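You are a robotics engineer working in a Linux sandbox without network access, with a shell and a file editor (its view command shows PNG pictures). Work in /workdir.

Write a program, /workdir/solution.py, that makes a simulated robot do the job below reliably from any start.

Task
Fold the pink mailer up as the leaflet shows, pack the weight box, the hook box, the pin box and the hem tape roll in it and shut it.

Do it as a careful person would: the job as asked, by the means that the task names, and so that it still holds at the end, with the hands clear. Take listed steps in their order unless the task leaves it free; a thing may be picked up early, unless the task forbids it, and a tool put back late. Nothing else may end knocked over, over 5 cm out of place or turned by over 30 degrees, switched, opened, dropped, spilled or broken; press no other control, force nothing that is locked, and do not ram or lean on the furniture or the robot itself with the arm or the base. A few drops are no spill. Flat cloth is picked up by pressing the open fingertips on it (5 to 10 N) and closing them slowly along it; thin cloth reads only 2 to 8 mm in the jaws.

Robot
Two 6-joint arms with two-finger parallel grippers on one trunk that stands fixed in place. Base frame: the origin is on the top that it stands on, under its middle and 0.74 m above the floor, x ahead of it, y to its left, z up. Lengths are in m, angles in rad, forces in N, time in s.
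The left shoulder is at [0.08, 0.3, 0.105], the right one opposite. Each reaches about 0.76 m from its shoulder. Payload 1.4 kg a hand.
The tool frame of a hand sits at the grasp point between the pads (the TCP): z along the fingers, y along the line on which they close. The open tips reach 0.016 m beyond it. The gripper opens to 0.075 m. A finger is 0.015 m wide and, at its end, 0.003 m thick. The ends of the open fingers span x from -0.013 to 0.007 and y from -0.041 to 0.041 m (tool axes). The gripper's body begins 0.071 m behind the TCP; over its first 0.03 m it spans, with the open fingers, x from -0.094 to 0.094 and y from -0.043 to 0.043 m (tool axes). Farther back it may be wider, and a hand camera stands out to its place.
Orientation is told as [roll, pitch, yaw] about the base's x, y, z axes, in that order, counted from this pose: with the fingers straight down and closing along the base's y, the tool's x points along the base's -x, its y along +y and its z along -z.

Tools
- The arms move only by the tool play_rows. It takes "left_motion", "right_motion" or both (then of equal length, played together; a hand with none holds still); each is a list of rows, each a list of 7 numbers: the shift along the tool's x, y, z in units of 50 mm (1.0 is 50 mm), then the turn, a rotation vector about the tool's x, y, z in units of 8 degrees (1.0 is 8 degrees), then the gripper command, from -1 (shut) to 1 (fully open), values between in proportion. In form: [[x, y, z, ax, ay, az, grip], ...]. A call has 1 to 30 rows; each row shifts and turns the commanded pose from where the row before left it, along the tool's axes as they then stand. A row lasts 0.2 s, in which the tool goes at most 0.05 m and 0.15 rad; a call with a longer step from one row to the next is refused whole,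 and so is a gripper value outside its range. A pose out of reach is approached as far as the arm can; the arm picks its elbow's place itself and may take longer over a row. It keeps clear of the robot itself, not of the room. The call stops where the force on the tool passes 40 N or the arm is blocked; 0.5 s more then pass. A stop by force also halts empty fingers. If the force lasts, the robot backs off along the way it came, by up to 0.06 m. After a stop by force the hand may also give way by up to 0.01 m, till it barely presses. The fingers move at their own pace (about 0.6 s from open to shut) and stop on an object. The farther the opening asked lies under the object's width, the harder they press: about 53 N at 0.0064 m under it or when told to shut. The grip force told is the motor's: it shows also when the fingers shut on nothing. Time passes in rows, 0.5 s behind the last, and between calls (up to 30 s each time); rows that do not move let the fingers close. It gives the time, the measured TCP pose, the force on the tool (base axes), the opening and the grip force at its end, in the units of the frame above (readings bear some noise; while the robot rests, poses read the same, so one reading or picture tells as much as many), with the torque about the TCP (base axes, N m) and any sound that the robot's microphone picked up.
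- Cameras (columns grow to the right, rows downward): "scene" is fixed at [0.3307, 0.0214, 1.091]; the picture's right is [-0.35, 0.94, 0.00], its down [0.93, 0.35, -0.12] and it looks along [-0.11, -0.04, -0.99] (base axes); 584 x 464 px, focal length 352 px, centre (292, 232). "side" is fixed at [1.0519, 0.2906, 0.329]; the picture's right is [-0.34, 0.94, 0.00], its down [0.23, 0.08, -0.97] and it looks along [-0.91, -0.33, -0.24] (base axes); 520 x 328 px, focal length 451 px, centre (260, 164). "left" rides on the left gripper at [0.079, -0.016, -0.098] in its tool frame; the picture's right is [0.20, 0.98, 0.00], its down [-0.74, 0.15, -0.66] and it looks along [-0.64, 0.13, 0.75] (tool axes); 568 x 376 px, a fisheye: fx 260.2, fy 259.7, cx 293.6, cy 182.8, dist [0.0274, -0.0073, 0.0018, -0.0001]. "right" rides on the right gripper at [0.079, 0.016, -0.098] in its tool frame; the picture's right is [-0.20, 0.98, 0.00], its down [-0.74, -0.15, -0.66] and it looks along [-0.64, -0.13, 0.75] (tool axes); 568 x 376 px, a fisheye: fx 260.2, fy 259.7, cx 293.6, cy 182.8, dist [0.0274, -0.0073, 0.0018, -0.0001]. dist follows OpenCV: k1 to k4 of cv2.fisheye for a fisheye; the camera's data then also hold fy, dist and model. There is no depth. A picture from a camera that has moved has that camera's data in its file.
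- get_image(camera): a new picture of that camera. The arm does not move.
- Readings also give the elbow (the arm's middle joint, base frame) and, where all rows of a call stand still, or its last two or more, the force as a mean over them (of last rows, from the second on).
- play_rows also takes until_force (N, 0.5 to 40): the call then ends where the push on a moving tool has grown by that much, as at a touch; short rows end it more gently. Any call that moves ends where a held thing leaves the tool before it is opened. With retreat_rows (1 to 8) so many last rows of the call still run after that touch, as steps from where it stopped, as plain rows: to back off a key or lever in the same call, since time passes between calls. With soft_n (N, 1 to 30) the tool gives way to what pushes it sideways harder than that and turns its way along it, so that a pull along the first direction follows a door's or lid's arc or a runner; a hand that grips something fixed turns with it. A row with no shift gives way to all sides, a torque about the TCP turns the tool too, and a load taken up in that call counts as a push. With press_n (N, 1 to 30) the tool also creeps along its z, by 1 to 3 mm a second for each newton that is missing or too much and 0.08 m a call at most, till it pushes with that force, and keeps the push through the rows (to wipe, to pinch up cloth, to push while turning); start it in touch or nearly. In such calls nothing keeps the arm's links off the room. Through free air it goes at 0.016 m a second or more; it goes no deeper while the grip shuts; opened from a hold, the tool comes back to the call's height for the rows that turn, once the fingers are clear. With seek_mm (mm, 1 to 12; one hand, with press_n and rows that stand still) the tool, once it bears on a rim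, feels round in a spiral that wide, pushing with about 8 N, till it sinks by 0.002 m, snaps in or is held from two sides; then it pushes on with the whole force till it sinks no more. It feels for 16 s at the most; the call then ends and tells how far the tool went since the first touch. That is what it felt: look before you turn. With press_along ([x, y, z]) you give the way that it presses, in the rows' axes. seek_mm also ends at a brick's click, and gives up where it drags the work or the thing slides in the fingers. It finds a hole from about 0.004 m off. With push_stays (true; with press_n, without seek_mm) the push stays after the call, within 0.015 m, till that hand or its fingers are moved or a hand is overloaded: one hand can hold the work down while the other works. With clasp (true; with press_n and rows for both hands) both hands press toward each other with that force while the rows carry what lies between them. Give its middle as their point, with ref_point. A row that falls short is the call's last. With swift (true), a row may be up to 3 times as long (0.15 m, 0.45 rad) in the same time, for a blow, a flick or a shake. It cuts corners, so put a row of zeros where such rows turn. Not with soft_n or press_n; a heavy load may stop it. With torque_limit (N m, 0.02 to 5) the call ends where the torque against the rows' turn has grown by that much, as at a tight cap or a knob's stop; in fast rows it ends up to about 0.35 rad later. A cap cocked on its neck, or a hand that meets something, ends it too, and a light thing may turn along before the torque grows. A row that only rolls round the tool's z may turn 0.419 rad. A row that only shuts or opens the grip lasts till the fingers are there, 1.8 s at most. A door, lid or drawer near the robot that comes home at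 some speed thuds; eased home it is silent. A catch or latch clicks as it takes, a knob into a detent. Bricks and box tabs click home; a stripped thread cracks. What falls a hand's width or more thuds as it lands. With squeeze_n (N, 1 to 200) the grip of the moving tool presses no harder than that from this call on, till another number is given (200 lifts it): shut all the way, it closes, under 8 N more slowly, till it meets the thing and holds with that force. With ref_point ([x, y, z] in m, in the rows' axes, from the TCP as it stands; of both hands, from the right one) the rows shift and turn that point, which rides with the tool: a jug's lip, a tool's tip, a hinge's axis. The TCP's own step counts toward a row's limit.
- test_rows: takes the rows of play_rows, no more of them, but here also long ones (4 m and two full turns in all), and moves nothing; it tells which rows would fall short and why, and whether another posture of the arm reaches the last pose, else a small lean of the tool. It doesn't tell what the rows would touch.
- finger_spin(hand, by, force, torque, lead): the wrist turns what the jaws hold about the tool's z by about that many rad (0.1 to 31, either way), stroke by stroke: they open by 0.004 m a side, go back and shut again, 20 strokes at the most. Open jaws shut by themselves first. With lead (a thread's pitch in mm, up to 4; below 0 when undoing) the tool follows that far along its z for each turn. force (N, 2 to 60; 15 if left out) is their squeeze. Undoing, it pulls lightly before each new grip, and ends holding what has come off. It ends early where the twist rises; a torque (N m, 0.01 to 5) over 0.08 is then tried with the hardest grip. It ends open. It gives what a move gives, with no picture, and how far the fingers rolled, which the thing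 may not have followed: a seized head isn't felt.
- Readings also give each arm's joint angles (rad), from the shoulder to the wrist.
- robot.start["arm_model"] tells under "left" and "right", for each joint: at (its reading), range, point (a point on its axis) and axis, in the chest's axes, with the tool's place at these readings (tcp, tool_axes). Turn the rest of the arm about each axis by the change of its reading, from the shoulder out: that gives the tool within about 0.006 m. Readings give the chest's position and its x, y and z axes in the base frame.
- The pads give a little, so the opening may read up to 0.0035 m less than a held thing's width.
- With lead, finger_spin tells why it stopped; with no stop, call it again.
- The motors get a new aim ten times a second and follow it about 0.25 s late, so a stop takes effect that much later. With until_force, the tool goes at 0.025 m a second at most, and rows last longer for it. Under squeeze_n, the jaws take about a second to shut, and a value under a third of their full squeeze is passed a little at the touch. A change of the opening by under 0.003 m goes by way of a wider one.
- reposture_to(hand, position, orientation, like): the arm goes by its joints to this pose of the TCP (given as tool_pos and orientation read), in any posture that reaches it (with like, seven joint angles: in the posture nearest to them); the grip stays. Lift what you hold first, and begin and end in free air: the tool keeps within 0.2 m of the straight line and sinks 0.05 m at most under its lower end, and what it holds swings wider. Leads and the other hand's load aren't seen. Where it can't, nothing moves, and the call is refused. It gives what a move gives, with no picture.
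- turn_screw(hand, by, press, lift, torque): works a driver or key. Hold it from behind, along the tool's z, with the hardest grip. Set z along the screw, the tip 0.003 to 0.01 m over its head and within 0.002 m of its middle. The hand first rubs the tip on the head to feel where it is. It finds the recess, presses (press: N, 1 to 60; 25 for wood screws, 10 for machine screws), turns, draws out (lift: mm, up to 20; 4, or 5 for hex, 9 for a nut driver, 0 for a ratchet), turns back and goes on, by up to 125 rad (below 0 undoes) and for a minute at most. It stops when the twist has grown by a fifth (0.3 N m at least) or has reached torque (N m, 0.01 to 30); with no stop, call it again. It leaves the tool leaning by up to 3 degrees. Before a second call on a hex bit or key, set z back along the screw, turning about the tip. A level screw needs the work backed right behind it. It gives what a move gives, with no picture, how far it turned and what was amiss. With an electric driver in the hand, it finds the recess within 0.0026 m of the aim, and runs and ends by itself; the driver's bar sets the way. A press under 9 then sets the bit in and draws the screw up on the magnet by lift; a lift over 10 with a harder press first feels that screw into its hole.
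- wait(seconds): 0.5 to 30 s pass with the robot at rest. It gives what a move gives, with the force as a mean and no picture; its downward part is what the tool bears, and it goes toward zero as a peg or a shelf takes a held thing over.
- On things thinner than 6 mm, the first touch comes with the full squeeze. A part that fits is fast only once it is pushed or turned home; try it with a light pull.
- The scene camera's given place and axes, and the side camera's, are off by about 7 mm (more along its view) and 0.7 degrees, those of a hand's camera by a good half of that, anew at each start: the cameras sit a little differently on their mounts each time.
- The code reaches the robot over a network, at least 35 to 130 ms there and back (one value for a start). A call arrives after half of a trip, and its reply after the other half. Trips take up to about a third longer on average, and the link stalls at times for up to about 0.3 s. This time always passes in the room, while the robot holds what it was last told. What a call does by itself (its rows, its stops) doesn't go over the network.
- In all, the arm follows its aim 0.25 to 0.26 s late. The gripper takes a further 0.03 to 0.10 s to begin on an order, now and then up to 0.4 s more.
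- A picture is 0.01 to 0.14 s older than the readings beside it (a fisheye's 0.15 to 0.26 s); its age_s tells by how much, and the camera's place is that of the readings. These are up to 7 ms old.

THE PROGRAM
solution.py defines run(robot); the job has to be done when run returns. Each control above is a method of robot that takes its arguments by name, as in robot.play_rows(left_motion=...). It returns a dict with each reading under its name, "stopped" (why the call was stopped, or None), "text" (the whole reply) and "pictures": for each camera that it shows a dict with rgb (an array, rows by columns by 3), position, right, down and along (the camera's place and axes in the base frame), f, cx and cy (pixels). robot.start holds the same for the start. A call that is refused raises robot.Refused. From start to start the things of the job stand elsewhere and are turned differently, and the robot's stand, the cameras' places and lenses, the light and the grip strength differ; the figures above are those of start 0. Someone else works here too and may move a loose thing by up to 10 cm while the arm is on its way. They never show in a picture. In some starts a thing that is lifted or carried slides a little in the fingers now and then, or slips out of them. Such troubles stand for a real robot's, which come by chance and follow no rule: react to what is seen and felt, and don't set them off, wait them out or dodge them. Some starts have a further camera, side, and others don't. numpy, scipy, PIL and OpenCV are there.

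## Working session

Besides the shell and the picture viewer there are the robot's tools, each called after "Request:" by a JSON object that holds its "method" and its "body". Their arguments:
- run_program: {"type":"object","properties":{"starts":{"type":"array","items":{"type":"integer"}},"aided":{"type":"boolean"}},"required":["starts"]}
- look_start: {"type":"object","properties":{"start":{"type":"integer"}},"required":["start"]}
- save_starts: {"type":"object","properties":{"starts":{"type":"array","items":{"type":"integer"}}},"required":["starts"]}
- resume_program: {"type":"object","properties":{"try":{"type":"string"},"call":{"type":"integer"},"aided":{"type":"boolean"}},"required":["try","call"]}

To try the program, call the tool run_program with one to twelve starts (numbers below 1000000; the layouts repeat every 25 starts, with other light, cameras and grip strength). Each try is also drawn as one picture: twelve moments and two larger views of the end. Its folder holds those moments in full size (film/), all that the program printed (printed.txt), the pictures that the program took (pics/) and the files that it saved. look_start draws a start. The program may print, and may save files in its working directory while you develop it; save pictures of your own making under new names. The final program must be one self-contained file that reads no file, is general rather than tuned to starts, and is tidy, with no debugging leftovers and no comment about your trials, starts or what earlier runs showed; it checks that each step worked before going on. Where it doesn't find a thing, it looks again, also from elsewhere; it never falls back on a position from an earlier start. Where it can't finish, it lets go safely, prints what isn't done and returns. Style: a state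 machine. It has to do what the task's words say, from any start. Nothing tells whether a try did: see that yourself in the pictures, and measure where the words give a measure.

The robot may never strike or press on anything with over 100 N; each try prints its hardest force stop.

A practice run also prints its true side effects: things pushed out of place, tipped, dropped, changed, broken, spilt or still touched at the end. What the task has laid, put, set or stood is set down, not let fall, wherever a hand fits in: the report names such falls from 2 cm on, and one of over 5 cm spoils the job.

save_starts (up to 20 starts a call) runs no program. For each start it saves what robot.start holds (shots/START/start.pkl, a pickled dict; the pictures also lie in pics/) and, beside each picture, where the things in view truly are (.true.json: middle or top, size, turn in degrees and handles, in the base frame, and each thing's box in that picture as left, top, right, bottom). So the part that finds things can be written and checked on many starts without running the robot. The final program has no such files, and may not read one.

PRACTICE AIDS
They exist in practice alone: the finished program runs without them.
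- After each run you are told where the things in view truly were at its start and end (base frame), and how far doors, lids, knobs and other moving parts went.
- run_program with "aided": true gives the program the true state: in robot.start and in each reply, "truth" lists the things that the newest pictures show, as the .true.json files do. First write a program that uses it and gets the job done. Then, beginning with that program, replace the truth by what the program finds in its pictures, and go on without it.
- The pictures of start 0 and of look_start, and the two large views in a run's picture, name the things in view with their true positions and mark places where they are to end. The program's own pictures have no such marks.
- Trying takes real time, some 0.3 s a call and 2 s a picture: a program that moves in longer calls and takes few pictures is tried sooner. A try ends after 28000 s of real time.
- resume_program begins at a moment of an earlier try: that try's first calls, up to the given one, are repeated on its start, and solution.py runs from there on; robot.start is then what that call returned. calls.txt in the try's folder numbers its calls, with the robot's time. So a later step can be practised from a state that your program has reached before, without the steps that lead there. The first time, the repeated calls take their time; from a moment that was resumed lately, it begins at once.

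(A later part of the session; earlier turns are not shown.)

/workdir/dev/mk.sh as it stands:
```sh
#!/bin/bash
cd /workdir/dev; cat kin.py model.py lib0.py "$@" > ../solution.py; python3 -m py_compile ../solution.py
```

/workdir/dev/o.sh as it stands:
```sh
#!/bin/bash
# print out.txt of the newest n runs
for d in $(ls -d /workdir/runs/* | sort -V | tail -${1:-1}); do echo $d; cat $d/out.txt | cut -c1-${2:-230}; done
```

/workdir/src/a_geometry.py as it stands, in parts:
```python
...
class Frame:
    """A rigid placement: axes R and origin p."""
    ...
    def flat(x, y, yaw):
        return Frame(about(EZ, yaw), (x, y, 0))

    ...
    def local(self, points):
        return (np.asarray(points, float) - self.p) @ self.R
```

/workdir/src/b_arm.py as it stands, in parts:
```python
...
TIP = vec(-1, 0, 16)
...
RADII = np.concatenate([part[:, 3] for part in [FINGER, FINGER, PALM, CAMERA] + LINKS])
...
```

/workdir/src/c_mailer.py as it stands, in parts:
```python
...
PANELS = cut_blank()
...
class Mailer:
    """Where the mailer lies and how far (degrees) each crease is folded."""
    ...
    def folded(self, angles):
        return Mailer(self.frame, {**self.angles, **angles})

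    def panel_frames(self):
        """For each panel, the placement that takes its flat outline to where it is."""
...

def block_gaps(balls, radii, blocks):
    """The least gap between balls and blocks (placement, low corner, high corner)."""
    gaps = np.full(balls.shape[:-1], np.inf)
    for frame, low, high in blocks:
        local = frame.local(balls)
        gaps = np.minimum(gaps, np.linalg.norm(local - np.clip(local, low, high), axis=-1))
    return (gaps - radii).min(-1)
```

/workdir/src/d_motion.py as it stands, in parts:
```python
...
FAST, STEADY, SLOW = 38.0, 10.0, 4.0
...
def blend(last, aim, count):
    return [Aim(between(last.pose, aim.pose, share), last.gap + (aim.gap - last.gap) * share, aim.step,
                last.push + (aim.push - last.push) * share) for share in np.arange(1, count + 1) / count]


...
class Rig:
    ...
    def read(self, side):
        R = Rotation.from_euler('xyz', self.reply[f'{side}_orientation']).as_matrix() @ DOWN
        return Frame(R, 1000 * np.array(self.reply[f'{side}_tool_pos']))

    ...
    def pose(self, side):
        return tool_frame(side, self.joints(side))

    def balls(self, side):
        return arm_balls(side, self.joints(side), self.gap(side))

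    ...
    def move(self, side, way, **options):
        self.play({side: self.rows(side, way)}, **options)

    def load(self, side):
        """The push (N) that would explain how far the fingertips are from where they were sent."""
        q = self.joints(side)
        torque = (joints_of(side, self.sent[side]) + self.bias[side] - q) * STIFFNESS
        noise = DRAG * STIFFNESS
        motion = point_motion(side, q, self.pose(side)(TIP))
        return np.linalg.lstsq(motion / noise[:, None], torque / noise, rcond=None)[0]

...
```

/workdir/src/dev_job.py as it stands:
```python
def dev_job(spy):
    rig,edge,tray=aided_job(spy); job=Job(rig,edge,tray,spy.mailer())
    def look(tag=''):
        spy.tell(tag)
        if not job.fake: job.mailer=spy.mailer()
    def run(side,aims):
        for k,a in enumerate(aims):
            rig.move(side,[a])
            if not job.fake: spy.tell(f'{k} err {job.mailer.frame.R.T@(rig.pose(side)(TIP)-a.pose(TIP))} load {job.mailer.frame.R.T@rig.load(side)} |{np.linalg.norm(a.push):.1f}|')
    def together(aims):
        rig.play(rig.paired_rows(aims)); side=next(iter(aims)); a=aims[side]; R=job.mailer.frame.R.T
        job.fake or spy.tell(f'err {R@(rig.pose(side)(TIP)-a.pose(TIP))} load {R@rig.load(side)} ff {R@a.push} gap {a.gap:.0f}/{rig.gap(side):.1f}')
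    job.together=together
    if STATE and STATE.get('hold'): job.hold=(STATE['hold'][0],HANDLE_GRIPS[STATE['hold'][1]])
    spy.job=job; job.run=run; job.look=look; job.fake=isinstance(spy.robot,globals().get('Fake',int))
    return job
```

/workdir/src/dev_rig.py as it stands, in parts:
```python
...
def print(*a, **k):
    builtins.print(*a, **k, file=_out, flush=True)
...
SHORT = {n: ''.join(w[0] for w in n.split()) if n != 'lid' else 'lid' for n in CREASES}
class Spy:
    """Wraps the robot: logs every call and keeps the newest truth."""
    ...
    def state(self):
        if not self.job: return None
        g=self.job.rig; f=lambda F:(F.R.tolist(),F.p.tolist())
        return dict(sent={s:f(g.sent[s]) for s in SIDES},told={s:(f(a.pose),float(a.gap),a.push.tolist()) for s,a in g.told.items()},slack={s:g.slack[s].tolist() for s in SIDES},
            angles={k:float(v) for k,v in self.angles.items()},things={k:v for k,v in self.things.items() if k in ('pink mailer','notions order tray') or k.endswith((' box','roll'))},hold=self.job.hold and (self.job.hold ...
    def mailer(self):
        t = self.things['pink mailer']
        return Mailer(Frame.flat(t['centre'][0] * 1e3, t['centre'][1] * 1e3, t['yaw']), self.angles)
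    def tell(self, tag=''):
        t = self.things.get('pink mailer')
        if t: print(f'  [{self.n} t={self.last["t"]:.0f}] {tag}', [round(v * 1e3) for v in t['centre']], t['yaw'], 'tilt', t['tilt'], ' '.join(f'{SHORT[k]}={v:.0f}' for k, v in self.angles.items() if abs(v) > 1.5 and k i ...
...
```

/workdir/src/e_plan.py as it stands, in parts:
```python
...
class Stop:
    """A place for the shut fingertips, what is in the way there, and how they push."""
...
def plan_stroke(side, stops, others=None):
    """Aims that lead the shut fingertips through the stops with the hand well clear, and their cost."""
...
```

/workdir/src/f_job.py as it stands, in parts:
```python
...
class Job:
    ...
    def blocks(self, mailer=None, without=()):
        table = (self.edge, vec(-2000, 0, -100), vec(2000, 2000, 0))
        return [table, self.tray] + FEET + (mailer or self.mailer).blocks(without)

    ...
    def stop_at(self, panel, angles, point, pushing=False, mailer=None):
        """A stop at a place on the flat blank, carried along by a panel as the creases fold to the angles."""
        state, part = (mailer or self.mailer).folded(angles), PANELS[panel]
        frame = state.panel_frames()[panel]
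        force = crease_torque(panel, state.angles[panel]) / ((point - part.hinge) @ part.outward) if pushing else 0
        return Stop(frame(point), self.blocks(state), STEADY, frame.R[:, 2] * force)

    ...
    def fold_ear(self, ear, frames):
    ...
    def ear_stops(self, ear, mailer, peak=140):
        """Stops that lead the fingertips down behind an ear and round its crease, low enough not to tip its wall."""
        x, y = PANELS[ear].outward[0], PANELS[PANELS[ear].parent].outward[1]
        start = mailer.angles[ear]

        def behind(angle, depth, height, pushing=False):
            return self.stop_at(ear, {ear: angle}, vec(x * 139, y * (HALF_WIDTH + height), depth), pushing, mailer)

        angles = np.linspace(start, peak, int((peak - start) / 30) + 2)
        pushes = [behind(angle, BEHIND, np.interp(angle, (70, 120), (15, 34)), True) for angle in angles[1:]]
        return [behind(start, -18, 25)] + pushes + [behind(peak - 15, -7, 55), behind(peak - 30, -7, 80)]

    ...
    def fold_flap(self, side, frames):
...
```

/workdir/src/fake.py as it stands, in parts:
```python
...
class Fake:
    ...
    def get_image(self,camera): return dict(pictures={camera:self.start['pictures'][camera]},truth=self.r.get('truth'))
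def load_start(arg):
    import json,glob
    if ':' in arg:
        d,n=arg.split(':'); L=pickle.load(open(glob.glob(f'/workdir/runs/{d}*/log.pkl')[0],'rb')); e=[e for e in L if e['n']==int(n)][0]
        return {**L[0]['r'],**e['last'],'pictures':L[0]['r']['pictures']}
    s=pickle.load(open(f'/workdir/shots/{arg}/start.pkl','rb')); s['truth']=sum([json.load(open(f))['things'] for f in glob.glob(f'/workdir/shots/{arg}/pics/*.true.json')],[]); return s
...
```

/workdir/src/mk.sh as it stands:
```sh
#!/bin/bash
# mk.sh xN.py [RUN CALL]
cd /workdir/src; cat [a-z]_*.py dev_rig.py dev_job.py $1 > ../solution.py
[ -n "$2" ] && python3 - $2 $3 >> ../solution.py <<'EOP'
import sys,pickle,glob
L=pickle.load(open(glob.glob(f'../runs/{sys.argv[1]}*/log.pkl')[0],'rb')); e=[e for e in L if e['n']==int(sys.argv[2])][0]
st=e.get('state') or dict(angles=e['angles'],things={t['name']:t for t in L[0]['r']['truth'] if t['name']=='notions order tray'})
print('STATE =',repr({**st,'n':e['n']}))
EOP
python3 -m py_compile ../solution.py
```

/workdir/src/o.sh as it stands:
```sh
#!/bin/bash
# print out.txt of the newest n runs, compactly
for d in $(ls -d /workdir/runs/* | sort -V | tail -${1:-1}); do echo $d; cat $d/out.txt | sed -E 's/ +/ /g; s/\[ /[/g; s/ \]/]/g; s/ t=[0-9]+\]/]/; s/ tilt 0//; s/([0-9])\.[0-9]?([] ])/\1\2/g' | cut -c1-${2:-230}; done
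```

```bash
cd /workdir/src; ./o.sh 1 210; tail -3 $(ls -d ../runs/* | tail -1)/printed.txt
```

```text
/workdir/runs/038_start0
 [73] [239, -80, 2] -90 fw=75 bw=80 lfe=-10 lbe=-29 rfe=74 rbe=-29
 stroke right 9 0 3 0 0 0 0 0 0 0 60>105 c87 | 48>108 c90 | 36>112 c92 | 36>90 c97
 legs 0.0
 [('left', '33>24 c171', -50, 1)]
 stroke right 9 0 3 0 0 0 0 0 0 0 60>105 c87 | 48>108 c90 | 36>112 c92 | 36>90 c97
 [75] 0 err [-0 0 0] load [0 -0 -0] |0.0| [240, -81, 2] -90 fw=75 lfe=-10 rfe=74 rbe=-13
 [76] 1 err [0 0 0] load [-1 -0 -2] |0.6| [240, -81, 2] -90 fw=75 bw=81 lfe=-10 rfe=74 rbe=11
 [77] 2 err [1 2 -0] load [-3 -0 -1] |1.0| [240, -81, 2] -90 fw=75 bw=83 lfe=-10 rfe=74 rbe=45
 [78] 3 err [1 -0 -1] load [-4 -0 -1] |1.4| [240, -80, 2] -90 fw=75 bw=83 lfe=-10 rfe=74 rbe=89
 [79] 4 err [0 0 0] load [-4 1 -1] |1.7| [241, -79, 2] -90 fw=75 bw=79 lfe=-10 rfe=74 rbe=119
 [80] 5 err [-0 5 1] load [-3 1 -2] |2.1| [243, -79, 2] -89 tilt 1 fw=75 bw=76 lid=-41 lfe=-10 rfe=74 rbe=146
 [82] 0 err [-0 -1 0] load [1 -0 1] |0.0| [243, -79, 2] -89 tilt 1 fw=75 bw=75 lid=-41 lfe=-10 rfe=74 rbe=86
 [83] 1 err [0 -0 2] load [-0 0 0] |0.0| [243, -79, 2] -89 tilt 1 fw=75 bw=75 lid=-41 lfe=-10 rfe=74 rbe=82
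 [83] ear [243, -79, 2] -89 tilt 1 fw=75 bw=75 lid=-41 lfe=-10 rfe=74 rbe=82
 way 0 [(250, -75, 0)]
 stroke left 9 1 1 0 0 0 0 0 0 0 36>-67 c23 | 36>-45 c27 | 36>-67 c23 | 36>-90 c19 | 48>-108 c13
 legs 0.0
 [('left', '33>24 c171', -50, 2), ('right', '15>90 c0', 50, 1)]
 [85] carried [248, -80, 2] -90 fw=75 bw=75 lfe=-10 lbe=-22 rfe=74 rbe=82
 gap 2.3
 stroke left 9 1 1 0 0 0 0 0 0 0 36>-67 c23 | 36>-45 c27 | 36>-67 c23 | 36>-90 c19 | 48>-108 c13
 [92] 0 err [1 -3 -1] load [0 2 -1] |0.4| [248, -80, 4] -90 tilt 1 fw=74 lfe=12 lbe=-23 rfe=74 rbe=82
 [93] 1 err [1 -3 -2] load [2 4 -3] |0.8| [251, -82, 4] -91 tilt 2 fw=73 lfe=29 lbe=-23 rfe=74 rbe=82
 [94] 2 err [0 -3 -1] load [0 0 0] |1.1| [251, -82, 4] -91 tilt 2 fw=73 lfe=54 lbe=-23 rfe=74 rbe=82
 [95] 3 err [-3 -4 -5] load [0 -0 2] |1.4| [251, -83, 4] -91 tilt 2 fw=73 lfe=74 lbe=-23 rfe=74 rbe=82
 [96] 4 err [-3 -4 -5] load [0 -0 2] |1.8| [250, -85, 4] -91 tilt 1 fw=74 bw=75 lfe=105 lbe=-23 rfe=74 rbe=82
 [97] 5 err [-4 -6 -5] load [2 -0 -1] |2.1| [249, -85, 4] -91 tilt 1 fw=74 bw=75 lfe=137 lbe=-24 rfe=74 rbe=82
 [99] 0 err [-3 -1 -3] load [-3 -0 5] |0.0| [249, -85, 4] -91 tilt 1 fw=74 lfe=114 lbe=-24 rfe=74 rbe=82
 [100] 1 err [-0 -1 -1] load [-3 -0 4] |0.0| [248, -85, 4] -91 tilt 1 fw=74 lfe=77 lbe=-24 rfe=74 rbe=82
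 [100] ear [248, -85, 4] -91 tilt 1 fw=74 lfe=77 lbe=-24 rfe=74 rbe=82
 stroke left 13 1 4 1 0 0 0 0 0 0 48>-108 c166 | 48>-90 c154 | 48>-90 c130 | 48>-90 c98
 legs 0.0
 [('right', '15>90 c0', 50, 1)]
 stroke left 13 1 4 1 0 0 0 0 0 0 48>-108 c166 | 48>-90 c154 | 48>-90 c130 | 48>-90 c98
 [103] 0 err [-0 1 -2] load [0 -0 0] |0.1| [247, -84, 3] -90 tilt 1 fw=74 lfe=76 rfe=74 rbe=82
 [104] 1 err [-0 0 -1] load [1 -0 -0] |0.6| [247, -84, 3] -90 tilt 1 fw=74 lfe=76 lbe=25 rfe=74 rbe=82
 [105] 2 err [-1 1 -1] load [2 -0 -1] |1.0| [244, -91, 7] -91 tilt 3 fw=79 lfe=76 lbe=34 llw=2 rfe=74 rbe=82
 [106] 3 err [-6 8 -0] load [6 -0 -5] |1.4| [240, -99, 10] -94 tilt 6 fw=83 lfe=76 lbe=37 llw=32 rfe=74 rbe=82
 [107] 4 err [-7 14 -1] load [5 -0 -2] |1.8| [240, -101, 13] -94 tilt 9 fw=86 lfe=76 lbe=37 llw=78 rfe=74 rbe=82
 [108] 5 err [-10 16 -4] load [6 -0 -4] |2.1| [241, -103, 11] -95 tilt 7 fw=83 bw=92 lfe=76 lbe=23 llw=103 rfe=74 rbe=82
 [110] 0 err [-7 10 -5] load [-0 -2 3] |0.0| [240, -97, 21] -93 tilt 16 fw=92 bw=87 lfe=76 lbe=23 llw=100 rfe=74 rbe=82
 [111] 1 err [-7 3 -8] load [-1 -1 4] |0.0| [242, -89, 23] -92 tilt 17 fw=92 bw=87 lfe=76 lbe=14 low=-2 llw=93 rfe=74 rbe=82 row=-2
 [111] ear [242, -89, 23] -92 tilt 17 fw=92 bw=87 lfe=76 lbe=14 low=-2 llw=93 rfe=74 rbe=82 row=-2
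 flap left 42 (20, -30, -90) [4 2 3 1 0 0 0 0 0 0 0 21]
 legs 32.0
 [('right', '30>180 c0', 50, 1)]
 gap 0.0
 flap left 42 (20, -30, -90) [4 2 3 1 0 0 0 0 0 0 0 21]
 [118] err [-0 0 0] load [-0 -0 1] ff [0 0 0] gap 0/0 [240, -81, 2] -92 fw=92 bw=77 lbe=8 rfe=73 rbe=81
 [119] err [-0 -0 -0] load [3 2 -2] ff [0 0 0] gap 0/0 [241, -82, 2] -91 fw=92 bw=77 lbe=8 rfe=73 rbe=81
 [120] err [-0 -1 -0] load [5 3 -4] ff [0 0 0] gap 0/0 [241, -82, 2] -91 fw=92 bw=77 lfe=76 lbe=8 rfe=73 rbe=81
 [121] err [0 -0 2] load [4 2 -3] ff [0 -0 0] gap 0/0 [241, -82, 2] -91 fw=92 bw=77 lfe=76 lbe=8 rfe=73 rbe=81
 [122] err [1 0 3] load [2 1 -1] ff [0 0 0] gap 0/0 [241, -82, 2] -91 fw=92 lfe=76 lbe=8 llw=57 rfe=73 rbe=81
 [123] err [1 -2 -1] load [4 2 -2] ff [1 0 -0] gap 20/20 [241, -82, 2] -91 fw=92 lfe=76 lbe=8 llw=57 rfe=73 rbe=81
 [124] err [-0 -4 -5] load [3 1 -2] ff [1 0 -1] gap 58/57 [241, -82, 2] -91 fw=92 lfe=76 lbe=8 llw=57 rfe=73 rbe=81
 [125] err [-2 -6 -8] load [6 3 -3] ff [1 0 -1] gap 61/61 [241, -82, 2] -91 fw=92 bw=77 lfe=76 lbe=8 llw=57 rfe=73 rbe=81
 [126] err [0 -4 -3] load [0 0 -1] ff [1 0 -1] gap 59/59 [242, -81, 2] -91 fw=92 bw=77 lfe=76 lbe=8 llw=57 rfe=73 rbe=81
 [127] err [6 -3 -1] load [-0 0 0] ff [1 0 -1] gap 45/44 [242, -81, 2] -91 fw=92 bw=77 lfe=76 lbe=8 llw=57 rfe=73 rbe=81
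 [128] err [14 -1 0] load [-0 -0 0] ff [2 0 -1] gap 29/29 [242, -81, 2] -91 fw=92 bw=77 lfe=76 lbe=8 llw=57 rfe=73 rbe=81
 [129] err [24 0 3] load [0 0 0] ff [3 -0 -0] gap 16/16 [246, -75, 2] -92 fw=92 bw=77 lfe=76 lbe=8 llw=57 rfe=73 rbe=81
 [130] err [4 -0 -0] load [-0 0 0] ff [0 0 0] gap 12/12 [246, -75, 2] -92 fw=92 bw=77 lfe=76 lbe=8 llw=57 rfe=73 rbe=81
 [131] err [3 -1 -0] load [-0 0 0] ff [0 0 0] gap 10/9 [246, -75, 2] -92 fw=92 bw=77 lfe=76 lbe=8 llw=57 rfe=73 rbe=81
 [132] err [1 -2 0] load [0 1 -2] ff [0 0 0] gap 10/9 [246, -75, 2] -92 fw=92 bw=77 lfe=76 lbe=8 llw=57 rfe=73 rbe=81
 [133] err [2 -1 0] load [-0 1 -2] ff [0 0 0] gap 10/9 [246, -75, 2] -92 fw=92 bw=77 lfe=76 lbe=8 llw=57 rfe=73 rbe=81
 [134] err [0 -2 0] load [0 1 -2] ff [0 0 0] gap 10/9 [246, -75, 2] -92 fw=92 bw=77 lfe=76 lbe=8 rfe=73 rbe=81
 [135] err [1 -2 -0] load [-0 0 2] ff [0 0 0] gap 30/29 [246, -75, 2] -92 fw=92 bw=77 lfe=76 lbe=8 llw=57 rfe=73 rbe=81
 [136] flap [247, -74, 2] -92 fw=92 bw=77 lfe=76 lbe=8 llw=57 rfe=73 rbe=81
```

```bash
cd /workdir/src; cat > t.py <<'E'
import sys
sys.argv=sys.argv[:1]+[];exec(open('fake.py').read().split("if __name__")[0])
import glob
L=pickle.load(open(glob.glob('/workdir/runs/038*/log.pkl')[0],'rb'))
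for e in L:
    if 102<=e['n']<=107:
        f=Fake(load_start('038:%d'%e['n'])); job=dev_job(Spy(f)); rig=job.rig
        m=[t for t in e['r']['truth'] if t['name']=='pink mailer'][0]
        M=Mailer(Frame.flat(m['centre'][0]*1e3,m['centre'][1]*1e3,m['yaw']),e['angles']); b=rig.balls('left')
        fr=M.panel_frames()
        print(e['n'],M.frame.local(rig.pose('left')(TIP)),sorted(SHORT[k] for k in e['fresh']),{SHORT[k]:round(e['angles'][k]) for k in ('back wall','lid','left back ear','left lid wing')})
        for n in ('left back ear','left lid wing','lid','back wall'):
            P=PANELS[n]; loc=fr[n].local(b[0]); d=np.linalg.norm(loc-np.clip(loc,P.low,P.high),axis=1)-RADII; k=d.argmin()
            print('    ',n,round(d[k],1),k,rig.pose('left').local(b[0,k]),loc[k])
        print('    ',[(t['name'][12:],np.round(M.frame.local(np.array(t['centre'])*1e3))) for t in e['r']['truth'] if t['name'][12:] in('left back ear','left lid wing','lid','back wall')])
E
python3 t.py
```

```text
102 [-127.   106.1   16.6] ['bw', 'fw', 'lbe', 'liw', 'llw', 'low', 'lwt', 'rbe', 'rfe', 'row'] {'bw': 75, 'lid': -41, 'lbe': -24, 'llw': 0}
     left back ear 3.4 48 [  2.  -5. -17.] [-156.8  115.7   -6.9]
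     left lid wing 20.3 68 [-31. -30. -83.] [-170.6  210.8   -6.6]
     lid 60.7 36 [ 4.5 -2.5  7. ] [-132.9  125.1  -43.3]
     back wall 42.7 33 [ 5. -2. 13.] [-129.1   92.   -28.9]
     [('left back ear', array([-120.,   84.,   30.])), ('left lid wing', array([-111.,  135.,  100.])), ('back wall', array([ 1., 73., 34.]))]
103 [-137.7   76.8   12.5] ['fw', 'lbe', 'lfe', 'liw', 'llw', 'low', 'lwt', 'rbe', 'rfe', 'row'] {'bw': 75, 'lid': -41, 'lbe': 0, 'llw': 0}
     left back ear -0.2 33 [ 5. -2. 13.] [-139.9   80.4   -1.8]
     left lid wing 24.7 65 [-56. -30. -83.] [-174.5  204.    -9.4]
     lid 66.5 34 [-9.5 -2.5  7. ] [-140.4  109.2  -38.9]
     back wall 42.0 31 [-6. -2. 13.] [-137.3   82.4  -12.2]
     [('left back ear', array([-123.,   74.,   32.])), ('left lid wing', array([-110.,  137.,   99.]))]
104 [-134.7   55.9   18.5] ['fw', 'lbe', 'lfe', 'liw', 'llw', 'low', 'lwt', 'rbe', 'rfe', 'row'] {'bw': 75, 'lid': -41, 'lbe': 25, 'llw': 0}
     left back ear -2.0 33 [ 5. -2. 13.] [-140.8   80.7    0.4]
     left lid wing 15.5 62 [-81. -30. -83.] [-165.3  209.1   -8.4]
     lid 59.9 41 [-23.5  -3.5  -8. ] [-143.9  114.6  -23.8]
     back wall 37.8 31 [-6. -2. 13.] [-134.3   82.6    9.4]
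     [('left back ear', array([-121.,   61.,   36.])), ('left lid wing', array([-110.,  136.,   99.]))]
105 [-131.4   41.2   23.5] ['fw', 'lbe', 'lfe', 'liw', 'llw', 'low', 'lwt', 'rbe', 'rfe', 'row'] {'bw': 75, 'lid': -41, 'lbe': 34, 'llw': 2}
     left back ear -3.0 39 [-2.7 -3.  -0. ] [-150.9   91.9    1.9]
     left lid wing 9.3 49 [-40.  -7. -28.] [-145.9  124.    14.8]
     lid 52.8 45 [-31.  -5. -17.] [-141.8  112.     9.5]
     back wall 41.5 31 [-6. -2. 13.] [-130.7   85.2   27.9]
     [('left back ear', array([-119.,   46.,   39.])), ('left lid wing', array([-112.,   94.,  127.]))]
106 [-127.5   37.    32.2] ['fw', 'lbe', 'lfe', 'liw', 'llw', 'low', 'lwt', 'rbe', 'rfe', 'row'] {'bw': 75, 'lid': -41, 'lbe': 37, 'llw': 32}
     left back ear -3.5 10 [-23.5   3.5  -8. ] [-144.   118.4    0.8]
     left lid wing 7.3 18 [-40.   7. -28.] [-148.5  123.4   -3.7]
     lid 52.2 14 [-31.   5. -17.] [-137.9  111.7   22.1]
     back wall 42.3 0 [-6.  2. 13.] [-127.9   92.    32.7]
     [('left back ear', array([-118.,   43.,   43.])), ('left lid wing', array([-110.,   67.,  143.]))]
107 [-110.7   47.2   41.8] ['fw', 'lbe', 'lfe', 'liw', 'llw', 'low', 'lwt', 'rbe', 'rfe', 'row'] {'bw': 75, 'lid': -41, 'lbe': 37, 'llw': 78}
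     left back ear -5.0 17 [  2.   5. -17.] [-147.7  118.1    0.9]
     left lid wing 13.1 18 [-40.   7. -28.] [-136.2  127.5  -19.8]
     lid 36.3 6 [-16.   3.  -0.] [-112.9  103.4   17.5]
     back wall 26.6 0 [-6.  2. 13.] [-109.9  104.5   27.5]
     [('left back ear', array([-118.,   41.,   48.])), ('left lid wing', array([-94.,  44., 152.]))]
```

View /workdir/runs/038_start0/film.png

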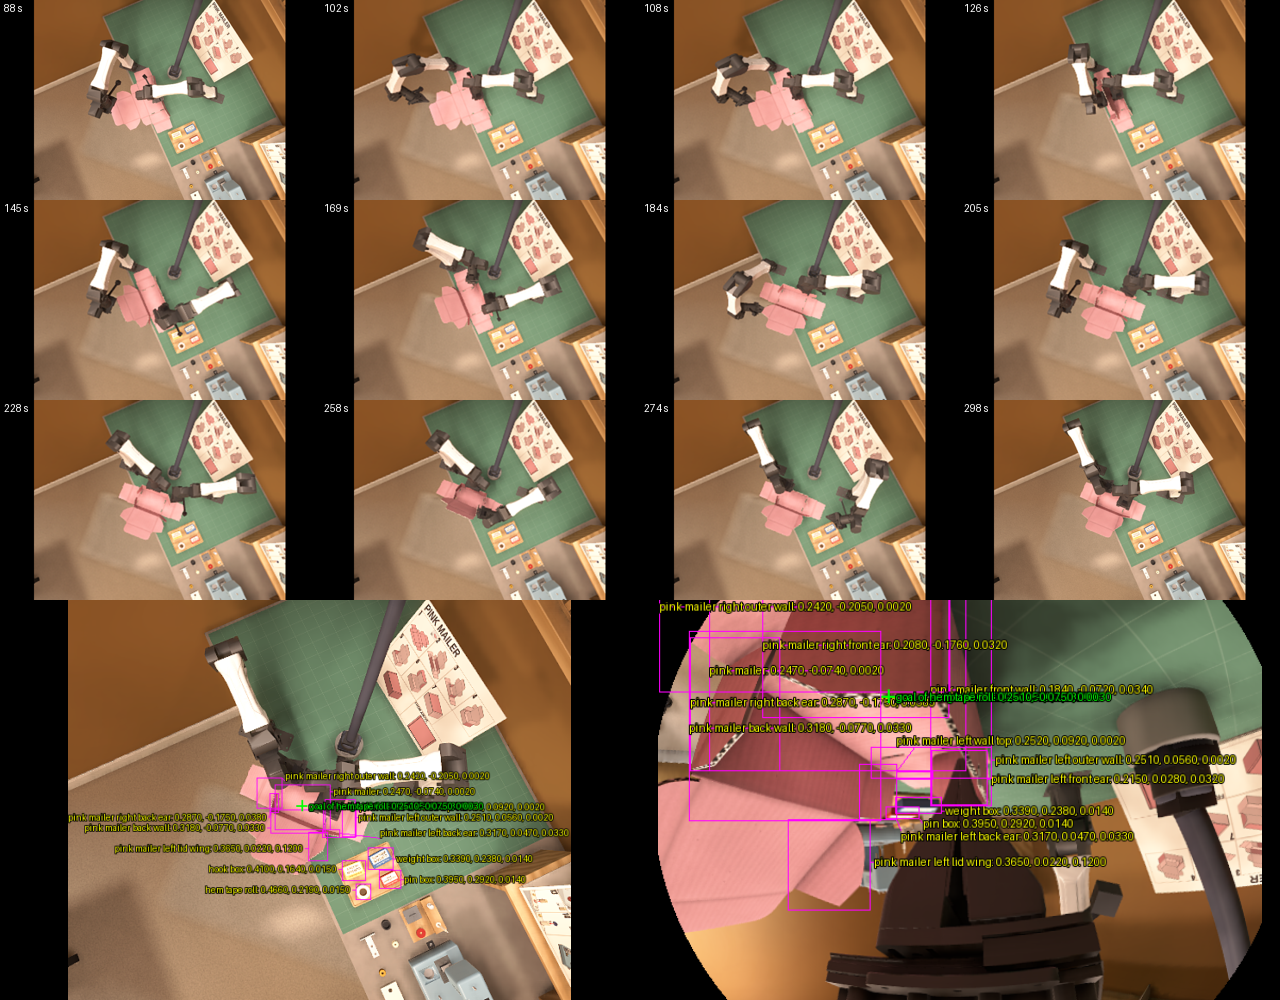

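```bash
cd /workdir/src; cat > x7.py <<'E'
def main(spy):
    job=dev_job(spy); job.look(); rig=job.rig
    M=job.mailer.folded({'left back ear':-24})
    aims,_=plan_stroke('left',job.ear_stops('left back ear',M),rig.balls('right'))
    for a in blend(rig.told['left'],aims[3],5):
        rig.move('left',[a]); R=M.frame.R.T
        w=spy.things.get('pink mailer left lid wing')
        spy.tell(f"tip {M.frame.local(rig.pose('left')(TIP))} load {R@rig.load('left')} {R@rig.load('right')} wing {w and M.frame.local(np.array(w['centre'])*1e3)}")
        if not job.fake:
            for c in ('left','side'): spy.get_image(camera=c)
            spy.tell()
E
./mk.sh x7.py 038 104 && python3 fake.py 038:104 | cut -c1-160
```

```text
  [104 t=248]  [247, -84, 3] -90.0 tilt 1 fw=74 lfe=76 lbe=25 rfe=74 rbe=82
   stroke left 12 1 4 0 0 0 0 0 0 0 48>-108 c166 | 48>-90 c154 | 48>-90 c130 | 48>-90 c98
  [105 t=249] tip [-133.6   52.5   17.8] load [ 1.4 -0.7 -0.5] [-0.4  0.   0.7] wing [-110.  136.   99.] [247, -84, 3] -90.0 tilt 1 fw=74 lfe=76 lbe=25 rfe=74 r
  [106 t=250] tip [-131.2   48.5   18.8] load [ 1.3 -0.7 -0.5] [-0.4  0.   0.7] wing [-110.  136.   99.] [247, -84, 3] -90.0 tilt 1 fw=74 lfe=76 lbe=25 rfe=74 r
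  [107 t=251] tip [-128.8   44.6   19.8] load [ 1.3 -0.7 -0.6] [-0.4  0.   0.7] wing [-110.  136.   99.] [247, -84, 3] -90.0 tilt 1 fw=74 lfe=76 lbe=25 rfe=74 r
  [108 t=252] tip [-126.4   40.8   20.9] load [ 1.3 -0.7 -0.6] [-0.4  0.   0.7] wing [-110.  136.   99.] [247, -84, 3] -90.0 tilt 1 fw=74 lfe=76 lbe=25 rfe=74 r
  [109 t=252] tip [-123.9   36.9   22. ] load [ 1.2 -0.7 -0.7] [-0.4  0.   0.7] wing [-110.  136.   99.] [247, -84, 3] -90.0 tilt 1 fw=74 lfe=76 lbe=25 rfe=74 r
robot time 252 cpu 2.1
```

Request:
{"method": "resume_program", "body": {"try": "038_start0", "call": 104, "aided": true}}

```text
start 0: the program ran to its end; ended at 255 s after 15 calls; force stops 0; side effects: hem mailer front is still touched; hem mailer left back ear is still touched; hem mailer left dust is still touched; picture: runs/039_start0/film.png
truly, at the start (base frame, m): pink mailer middle [0.092, -0.106, 0.002], turned 45.0 degrees; weight box middle [0.339, 0.238, 0.014], turned -42.0 degrees; pink mailer inside top [0.089, -0.103, 0.003], turned 45.0 degrees; hook box middle [0.41, 0.164, 0.015], turned -49.0 degrees; pin box middle [0.395, 0.292, 0.014], turned -44.0 degrees; hem tape roll middle [0.466, 0.219, 0.015], turned -46.0 degrees; notions order tray middle [0.402, 0.228, 0.005], turned -46.0 degrees; bobbin cover middle [0.481, 0.403, 0.018], turned 45.0 degrees; thread guide post middle [0.431, 0.445, 0.027], turned 45.0 degrees; bobbin case middle [0.544, 0.332, 0.007], turned 45.0 degrees; pin rack middle [0.484, 0.442, 0.009], turned 45.0 degrees; spool felt middle [0.528, 0.45, 0.015], turned 45.0 degrees; spool pin middle [0.481, 0.495, 0.051], turned 45.0 degrees; wound bobbin middle [0.594, 0.382, 0.006], turned 45.0 degrees; hem guide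 middle [0.629, 0.31, 0.008], turned 45.0 degrees; pink mailer right front ear middle [0.247, -0.086, 0.002], turned to -0.0 degrees (shut 90.0, open 0.0)
truly, at the end (base frame, m): pink mailer middle [0.244, -0.091, 0.008], turned -91.0 degrees; weight box middle [0.339, 0.238, 0.014], turned -42.0 degrees; pink mailer inside top [0.247, -0.091, 0.009], turned -91.0 degrees; hook box middle [0.41, 0.164, 0.015], turned -49.0 degrees; pin box middle [0.395, 0.292, 0.014], turned -44.0 degrees; hem tape roll middle [0.466, 0.219, 0.015], turned -46.0 degrees; pink mailer left back ear middle [0.29, 0.027, 0.039], turned to 36.0 degrees (shut 90.0, open 0.0); pink mailer left outer wall middle [0.246, 0.04, 0.006], turned to 0.3 degrees (shut 90.0, open 0.0); pink mailer front wall middle [0.172, -0.089, 0.035], turned to 79.6 degrees (shut 90.0, open 0.0); pink mailer left wall top middle [0.247, 0.076, 0.006], turned to -0.0 degrees (shut 90.0, open 0.0); pink mailer right front ear middle [0.197, -0.192, 0.042], turned to 73.6 degrees (shut 90.0, open 0.0); pink mailer left inner wall middle [0.247, 0.111, 0.005], turned to -0.0 degrees (shut 90.0, open 0.0); pink mailer left front ear middle [0.201, 0.012, 0.039], turned to 76.5 degrees (shut 90.0, open 0.0); pink mailer left lid wing middle [0.338, 0.021, 0.128], turned to 1.3 degrees (shut 90.0, open 0.0); pink mailer right back ear middle [0.274, -0.19, 0.041], turned to 81.5 degrees (shut 90.0, open 0.0); pink mailer right outer wall middle [0.241, -0.222, 0.01], turned to 0.3 degrees (shut 90.0, open 0.0)
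truly, parts that move: pink mailer right front ear turns from 90 (shut) to 0 (open) degrees: -0 at the start, -0 to 73.7 on the way, 73.6 at the end; pink mailer front wall turns from 90 (shut) to 0 (open) degrees: 75.4 at the start, 72.9 to 79.6 on the way, 79.6 at the end; pink mailer left front ear turns from 90 (shut) to 0 (open) degrees: -10.5 at the start, -10.5 to 137.7 on the way, 76.5 at the end; pink mailer right lid wing turns from 90 (shut) to 0 (open) degrees: 0.7 at the start, 0.7 to 0.7 on the way, 0.7 at the end; pink mailer left outer wall turns from 90 (shut) to 0 (open) degrees: 0.4 at the start, 0.3 to 0.4 on the way, 0.3 at the end; pink mailer left wall top turns from 90 (shut) to 0 (open) degrees: -0 at the start, -0 to -0 on the way, -0 at the end; pink mailer right back ear turns from 90 (shut) to 0 (open) degrees: -29.4 at the start, -29.4 to 146.3 on the way, 81.5 at the end; pink mailer back wall turns from 90 (shut) to 0 (open) degrees: 79.9 at the start, 74.7 to 83.3 on the way, 74.8 at the end
```

```bash
cd /workdir/src; ./o.sh 1 210; ls ../runs/039*/pics; cat ../dev/mont.py
```

```text
/workdir/runs/039_start0
 [104] [247, -84, 3] -90 tilt 1 fw=74 lfe=76 lbe=25 rfe=74 rbe=82
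 stroke left 12 1 4 0 0 0 0 0 0 0 48>-108 c166 | 48>-90 c154 | 48>-90 c130 | 48>-90 c98
 [105] tip [-132 51 20] load [0 -0 -0] [-0 0 0] wing [-111 135 99] [246, -84, 3] -90 tilt 1 fw=74 lfe=76 lbe=31 rfe=74 rbe=82
 [107] [246, -84, 3] -90 tilt 1 fw=74 lfe=76 lbe=31 rfe=74 rbe=82
 [108] tip [-130 48 21] load [2 -1 -2] [-0 0 0] wing [-110 132 101] [246, -84, 3] -90 tilt 1 fw=75 lfe=76 lbe=34 rfe=74 rbe=82
 [110] [245, -84, 3] -90 tilt 1 fw=75 lfe=76 lbe=34 rfe=74 rbe=82
 [111] tip [-129 45 21] load [2 -1 -2] [-0 0 0] wing [-108 120 110] [245, -87, 4] -90 fw=76 lfe=76 lbe=33 rfe=74 rbe=82
 [113] [245, -87, 4] -90 fw=76 lfe=76 lbe=33 rfe=74 rbe=82
 [114] tip [-128 41 22] load [2 -1 -2] [-0 0 -0] wing [-106 106 119] [244, -89, 6] -91 tilt 2 fw=78 lfe=76 lbe=34 rfe=74 rbe=82
 [116] [244, -89, 6] -91 tilt 2 fw=78 lfe=76 lbe=34 rfe=74 rbe=82
 [117] tip [-125 36 24] load [3 -0 -2] [-1 0 -0] wing [-105 91 128] [244, -91, 8] -91 tilt 3 fw=80 lfe=76 lbe=36 rfe=74 rbe=82
 [119] [244, -91, 8] -91 tilt 3 fw=80 lfe=76 lbe=36 rfe=74 rbe=82
138_left.json
138_left.png
139_side.json
139_side.png
141_left.json
141_left.png
142_side.json
142_side.png
144_left.json
144_left.png
145_side.json
145_side.png
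147_left.json
147_left.png
148_side.json
148_side.png
150_left.json
150_left.png
151_side.json
151_side.png
import sys,cv2,numpy as np,glob,os
# usage: mont.py out cols scale files...
out,cols,sc=sys.argv[1],int(sys.argv[2]),float(sys.argv[3])
ims=[]
for f in sys.argv[4:]:
    im=cv2.imread(f); im=cv2.resize(im,None,fx=sc,fy=sc,interpolation=cv2.INTER_CUBIC if sc>1 else cv2.INTER_AREA)
    cv2.putText(im,os.path.basename(f)[:-4],(5,18),0,0.55,(0,255,255),2); ims.append(im)
h=max(i.shape[0] for i in ims); w=max(i.shape[1] for i in ims)
ims=[cv2.copyMakeBorder(i,0,h-i.shape[0],0,w-i.shape[1],0) for i in ims]
while len(ims)%cols: ims.append(np.zeros((h,w,3),np.uint8))
cv2.imwrite(out,np.vstack([np.hstack(ims[k:k+cols]) for k in range(0,len(ims),cols)]))
```

```bash
cd /workdir/runs/039*/pics; python3 - <<'E'
import cv2
for n in (139,151):
    im=cv2.imread(f'{n}_side.png'); cv2.imwrite(f'/tmp/s{n}.png',cv2.resize(im[120:245,90:280],None,fx=3,fy=3,interpolation=cv2.INTER_CUBIC))
E
python3 /workdir/dev/mont.py /tmp/m.png 2 1 138_left.png 150_left.png /tmp/s139.png /tmp/s151.png
```

```text
(no output)
```

View /tmp/m.png

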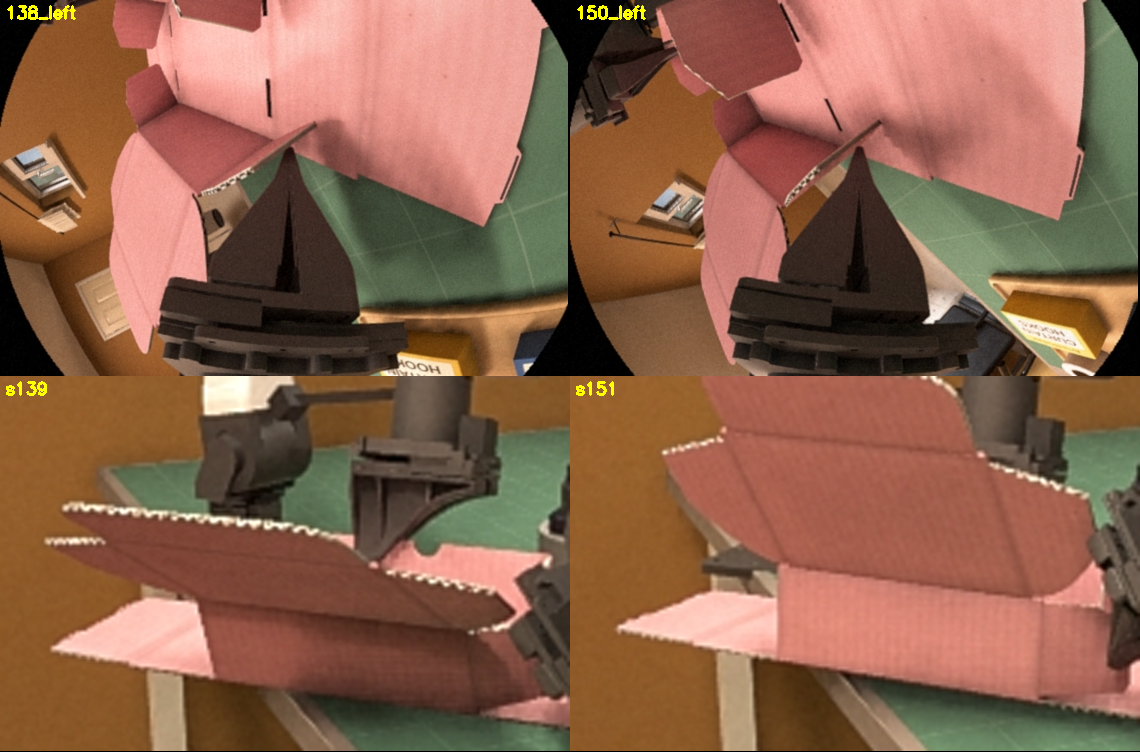

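```bash
cd /workdir/src
python3 - <<'E'
s=open('f_job.py').read()
s=s.replace('''        return Stop(frame(point), self.blocks(state), STEADY, frame.R[:, 2] * force)''','''        blocks = self.blocks(state) + (state.halo(('left lid wing', 'right lid wing'), 12) if 'ear' in panel else [])
        return Stop(frame(point), blocks, STEADY, frame.R[:, 2] * force)''')
s=s.replace("angles = np.linspace(start, peak, int((peak - start) / 30) + 2)","angles = np.linspace(start, peak, int((peak - start) / 22) + 2)")
open('f_job.py','w').write(s)
s=open('c_mailer.py').read()
s=s.replace('''

def block_gaps(''','''
    def halo(self, names, margin):
        frames = self.panel_frames()
        return [(frames[name], PANELS[name].low - margin, PANELS[name].high + margin) for name in names]


def block_gaps(''')
open('c_mailer.py','w').write(s)
E
cat > x7.py <<'E'
def main(spy):
    job=dev_job(spy); job.look()
    job.fold_ear('left back ear',[Frame.flat(248,-85,270)])
    job.fold_flap('left',[job.mailer.frame])
E
./mk.sh x7.py 038 100 && python3 fake.py 038:100 | cut -c1-200
```

```text
  [100 t=236]  [248, -85, 4] -91.0 tilt 1 fw=74 lfe=77 lbe=-24 rfe=74 rbe=82
   stroke left 21 7 4 5 3 0 0 0 0 0 0 0 60>-59 c-159 | 60>-59 c-174
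   legs 0.0
        [('right', '15>90 c0', 50, 1)]
   stroke left 21 7 4 3 1 0 0 0 0 0 0 0 60>-59 c-159 | 60>-75 c-179 | 60>-59 c-174
  [113 t=259] ear [248, -85, 4] -91.0 tilt 1 fw=74 lfe=77 lbe=-24 rfe=74 rbe=82
   flap left 11.0 (20, -15, -90) [2. 2. 2. 0. 0. 0. 0. 0. 0. 0. 0. 0.]
   legs 6.0
        [('right', '15>180 c0', 70, 1)]
   gap 0.0
   flap left 11.0 (20, -15, -90) [2. 2. 2. 0. 0. 0. 0. 0. 0. 0. 0. 0.]
  [138 t=293] flap [248, -85, 4] -91.0 tilt 1 fw=74 lfe=77 lbe=-24 rfe=74 rbe=82
robot time 293 cpu 4.6
```

Request:
{"method": "resume_program", "body": {"try": "038_start0", "call": 100, "aided": true}}

```text
start 0: the program ran to its end; ended at 306 s after 38 calls; force stops 0; side effects: hem mailer front is still touched; hem mailer left inner is still touched; picture: runs/040_start0/film.png
truly, at the start (base frame, m): pink mailer middle [0.092, -0.106, 0.002], turned 45.0 degrees; weight box middle [0.339, 0.238, 0.014], turned -42.0 degrees; pink mailer inside top [0.089, -0.103, 0.003], turned 45.0 degrees; hook box middle [0.41, 0.164, 0.015], turned -49.0 degrees; pin box middle [0.395, 0.292, 0.014], turned -44.0 degrees; hem tape roll middle [0.466, 0.219, 0.015], turned -46.0 degrees; notions order tray middle [0.402, 0.228, 0.005], turned -46.0 degrees; bobbin cover middle [0.481, 0.403, 0.018], turned 45.0 degrees; thread guide post middle [0.431, 0.445, 0.027], turned 45.0 degrees; bobbin case middle [0.544, 0.332, 0.007], turned 45.0 degrees; pin rack middle [0.484, 0.442, 0.009], turned 45.0 degrees; spool felt middle [0.528, 0.45, 0.015], turned 45.0 degrees; spool pin middle [0.481, 0.495, 0.051], turned 45.0 degrees; wound bobbin middle [0.594, 0.382, 0.006], turned 45.0 degrees; hem guide middle [0.629, 0.31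, 0.008], turned 45.0 degrees; pink mailer right front ear middle [0.247, -0.086, 0.002], turned to -0.0 degrees (shut 90.0, open 0.0)
truly, at the end (base frame, m): pink mailer middle [0.244, -0.089, 0.003], turned -91.0 degrees; weight box middle [0.339, 0.238, 0.014], turned -42.0 degrees; pink mailer inside top [0.248, -0.089, 0.004], turned -91.0 degrees; hook box middle [0.41, 0.164, 0.015], turned -49.0 degrees; pin box middle [0.395, 0.292, 0.014], turned -44.0 degrees; hem tape roll middle [0.466, 0.219, 0.015], turned -46.0 degrees; pink mailer left inner wall middle [0.247, 0.015, 0.085], turned to 69.4 degrees (shut 90.0, open 0.0); pink mailer right front ear middle [0.205, -0.192, 0.033], turned to 73.5 degrees (shut 90.0, open 0.0); pink mailer left wall top middle [0.248, 0.041, 0.065], turned to 18.3 degrees (shut 90.0, open 0.0); pink mailer front wall middle [0.18, -0.088, 0.036], turned to 90.4 degrees (shut 90.0, open 0.0); pink mailer left outer wall middle [0.247, 0.025, 0.033], turned to 60.0 degrees (shut 90.0, open 0.0); pink mailer left front ear middle [0.211, 0.007, 0.036], turned to 88.0 degrees (shut 90.0, open 0.0); pink mailer left back ear middle [0.294, 0.01, 0.042], turned to 77.2 degrees (shut 90.0, open 0.0); pink mailer right outer wall middle [0.241, -0.22, 0.002], turned to 0.5 degrees (shut 90.0, open 0.0); pink mailer right back ear middle [0.289, -0.19, 0.04], turned to 81.3 degrees (shut 90.0, open 0.0); pink mailer right wall top middle [0.24, -0.256, 0.001], turned to -0.0 degrees (shut 90.0, open 0.0)
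truly, parts that move: pink mailer right front ear turns from 90 (shut) to 0 (open) degrees: -0 at the start, -0 to 73.7 on the way, 73.5 at the end; pink mailer front wall turns from 90 (shut) to 0 (open) degrees: 75.4 at the start, 72.9 to 90.6 on the way, 90.4 at the end; pink mailer left front ear turns from 90 (shut) to 0 (open) degrees: -10.5 at the start, -10.5 to 137.7 on the way, 88 at the end; pink mailer right lid wing turns from 90 (shut) to 0 (open) degrees: 0.7 at the start, 0.7 to 0.7 on the way, 0.7 at the end; pink mailer left outer wall turns from 90 (shut) to 0 (open) degrees: 0.4 at the start, 0.1 to 90.4 on the way, 60 at the end; pink mailer left wall top turns from 90 (shut) to 0 (open) degrees: -0 at the start, -0 to 34.4 on the way, 18.3 at the end; pink mailer right back ear turns from 90 (shut) to 0 (open) degrees: -29.4 at the start, -29.4 to 146.3 on the way, 81.3 at the end; pink mailer back wall turns from 90 (shut) to 0 (open) degrees: 79.9 at the start, 65.5 to 83.3 on the way, 70.7 at the end
```

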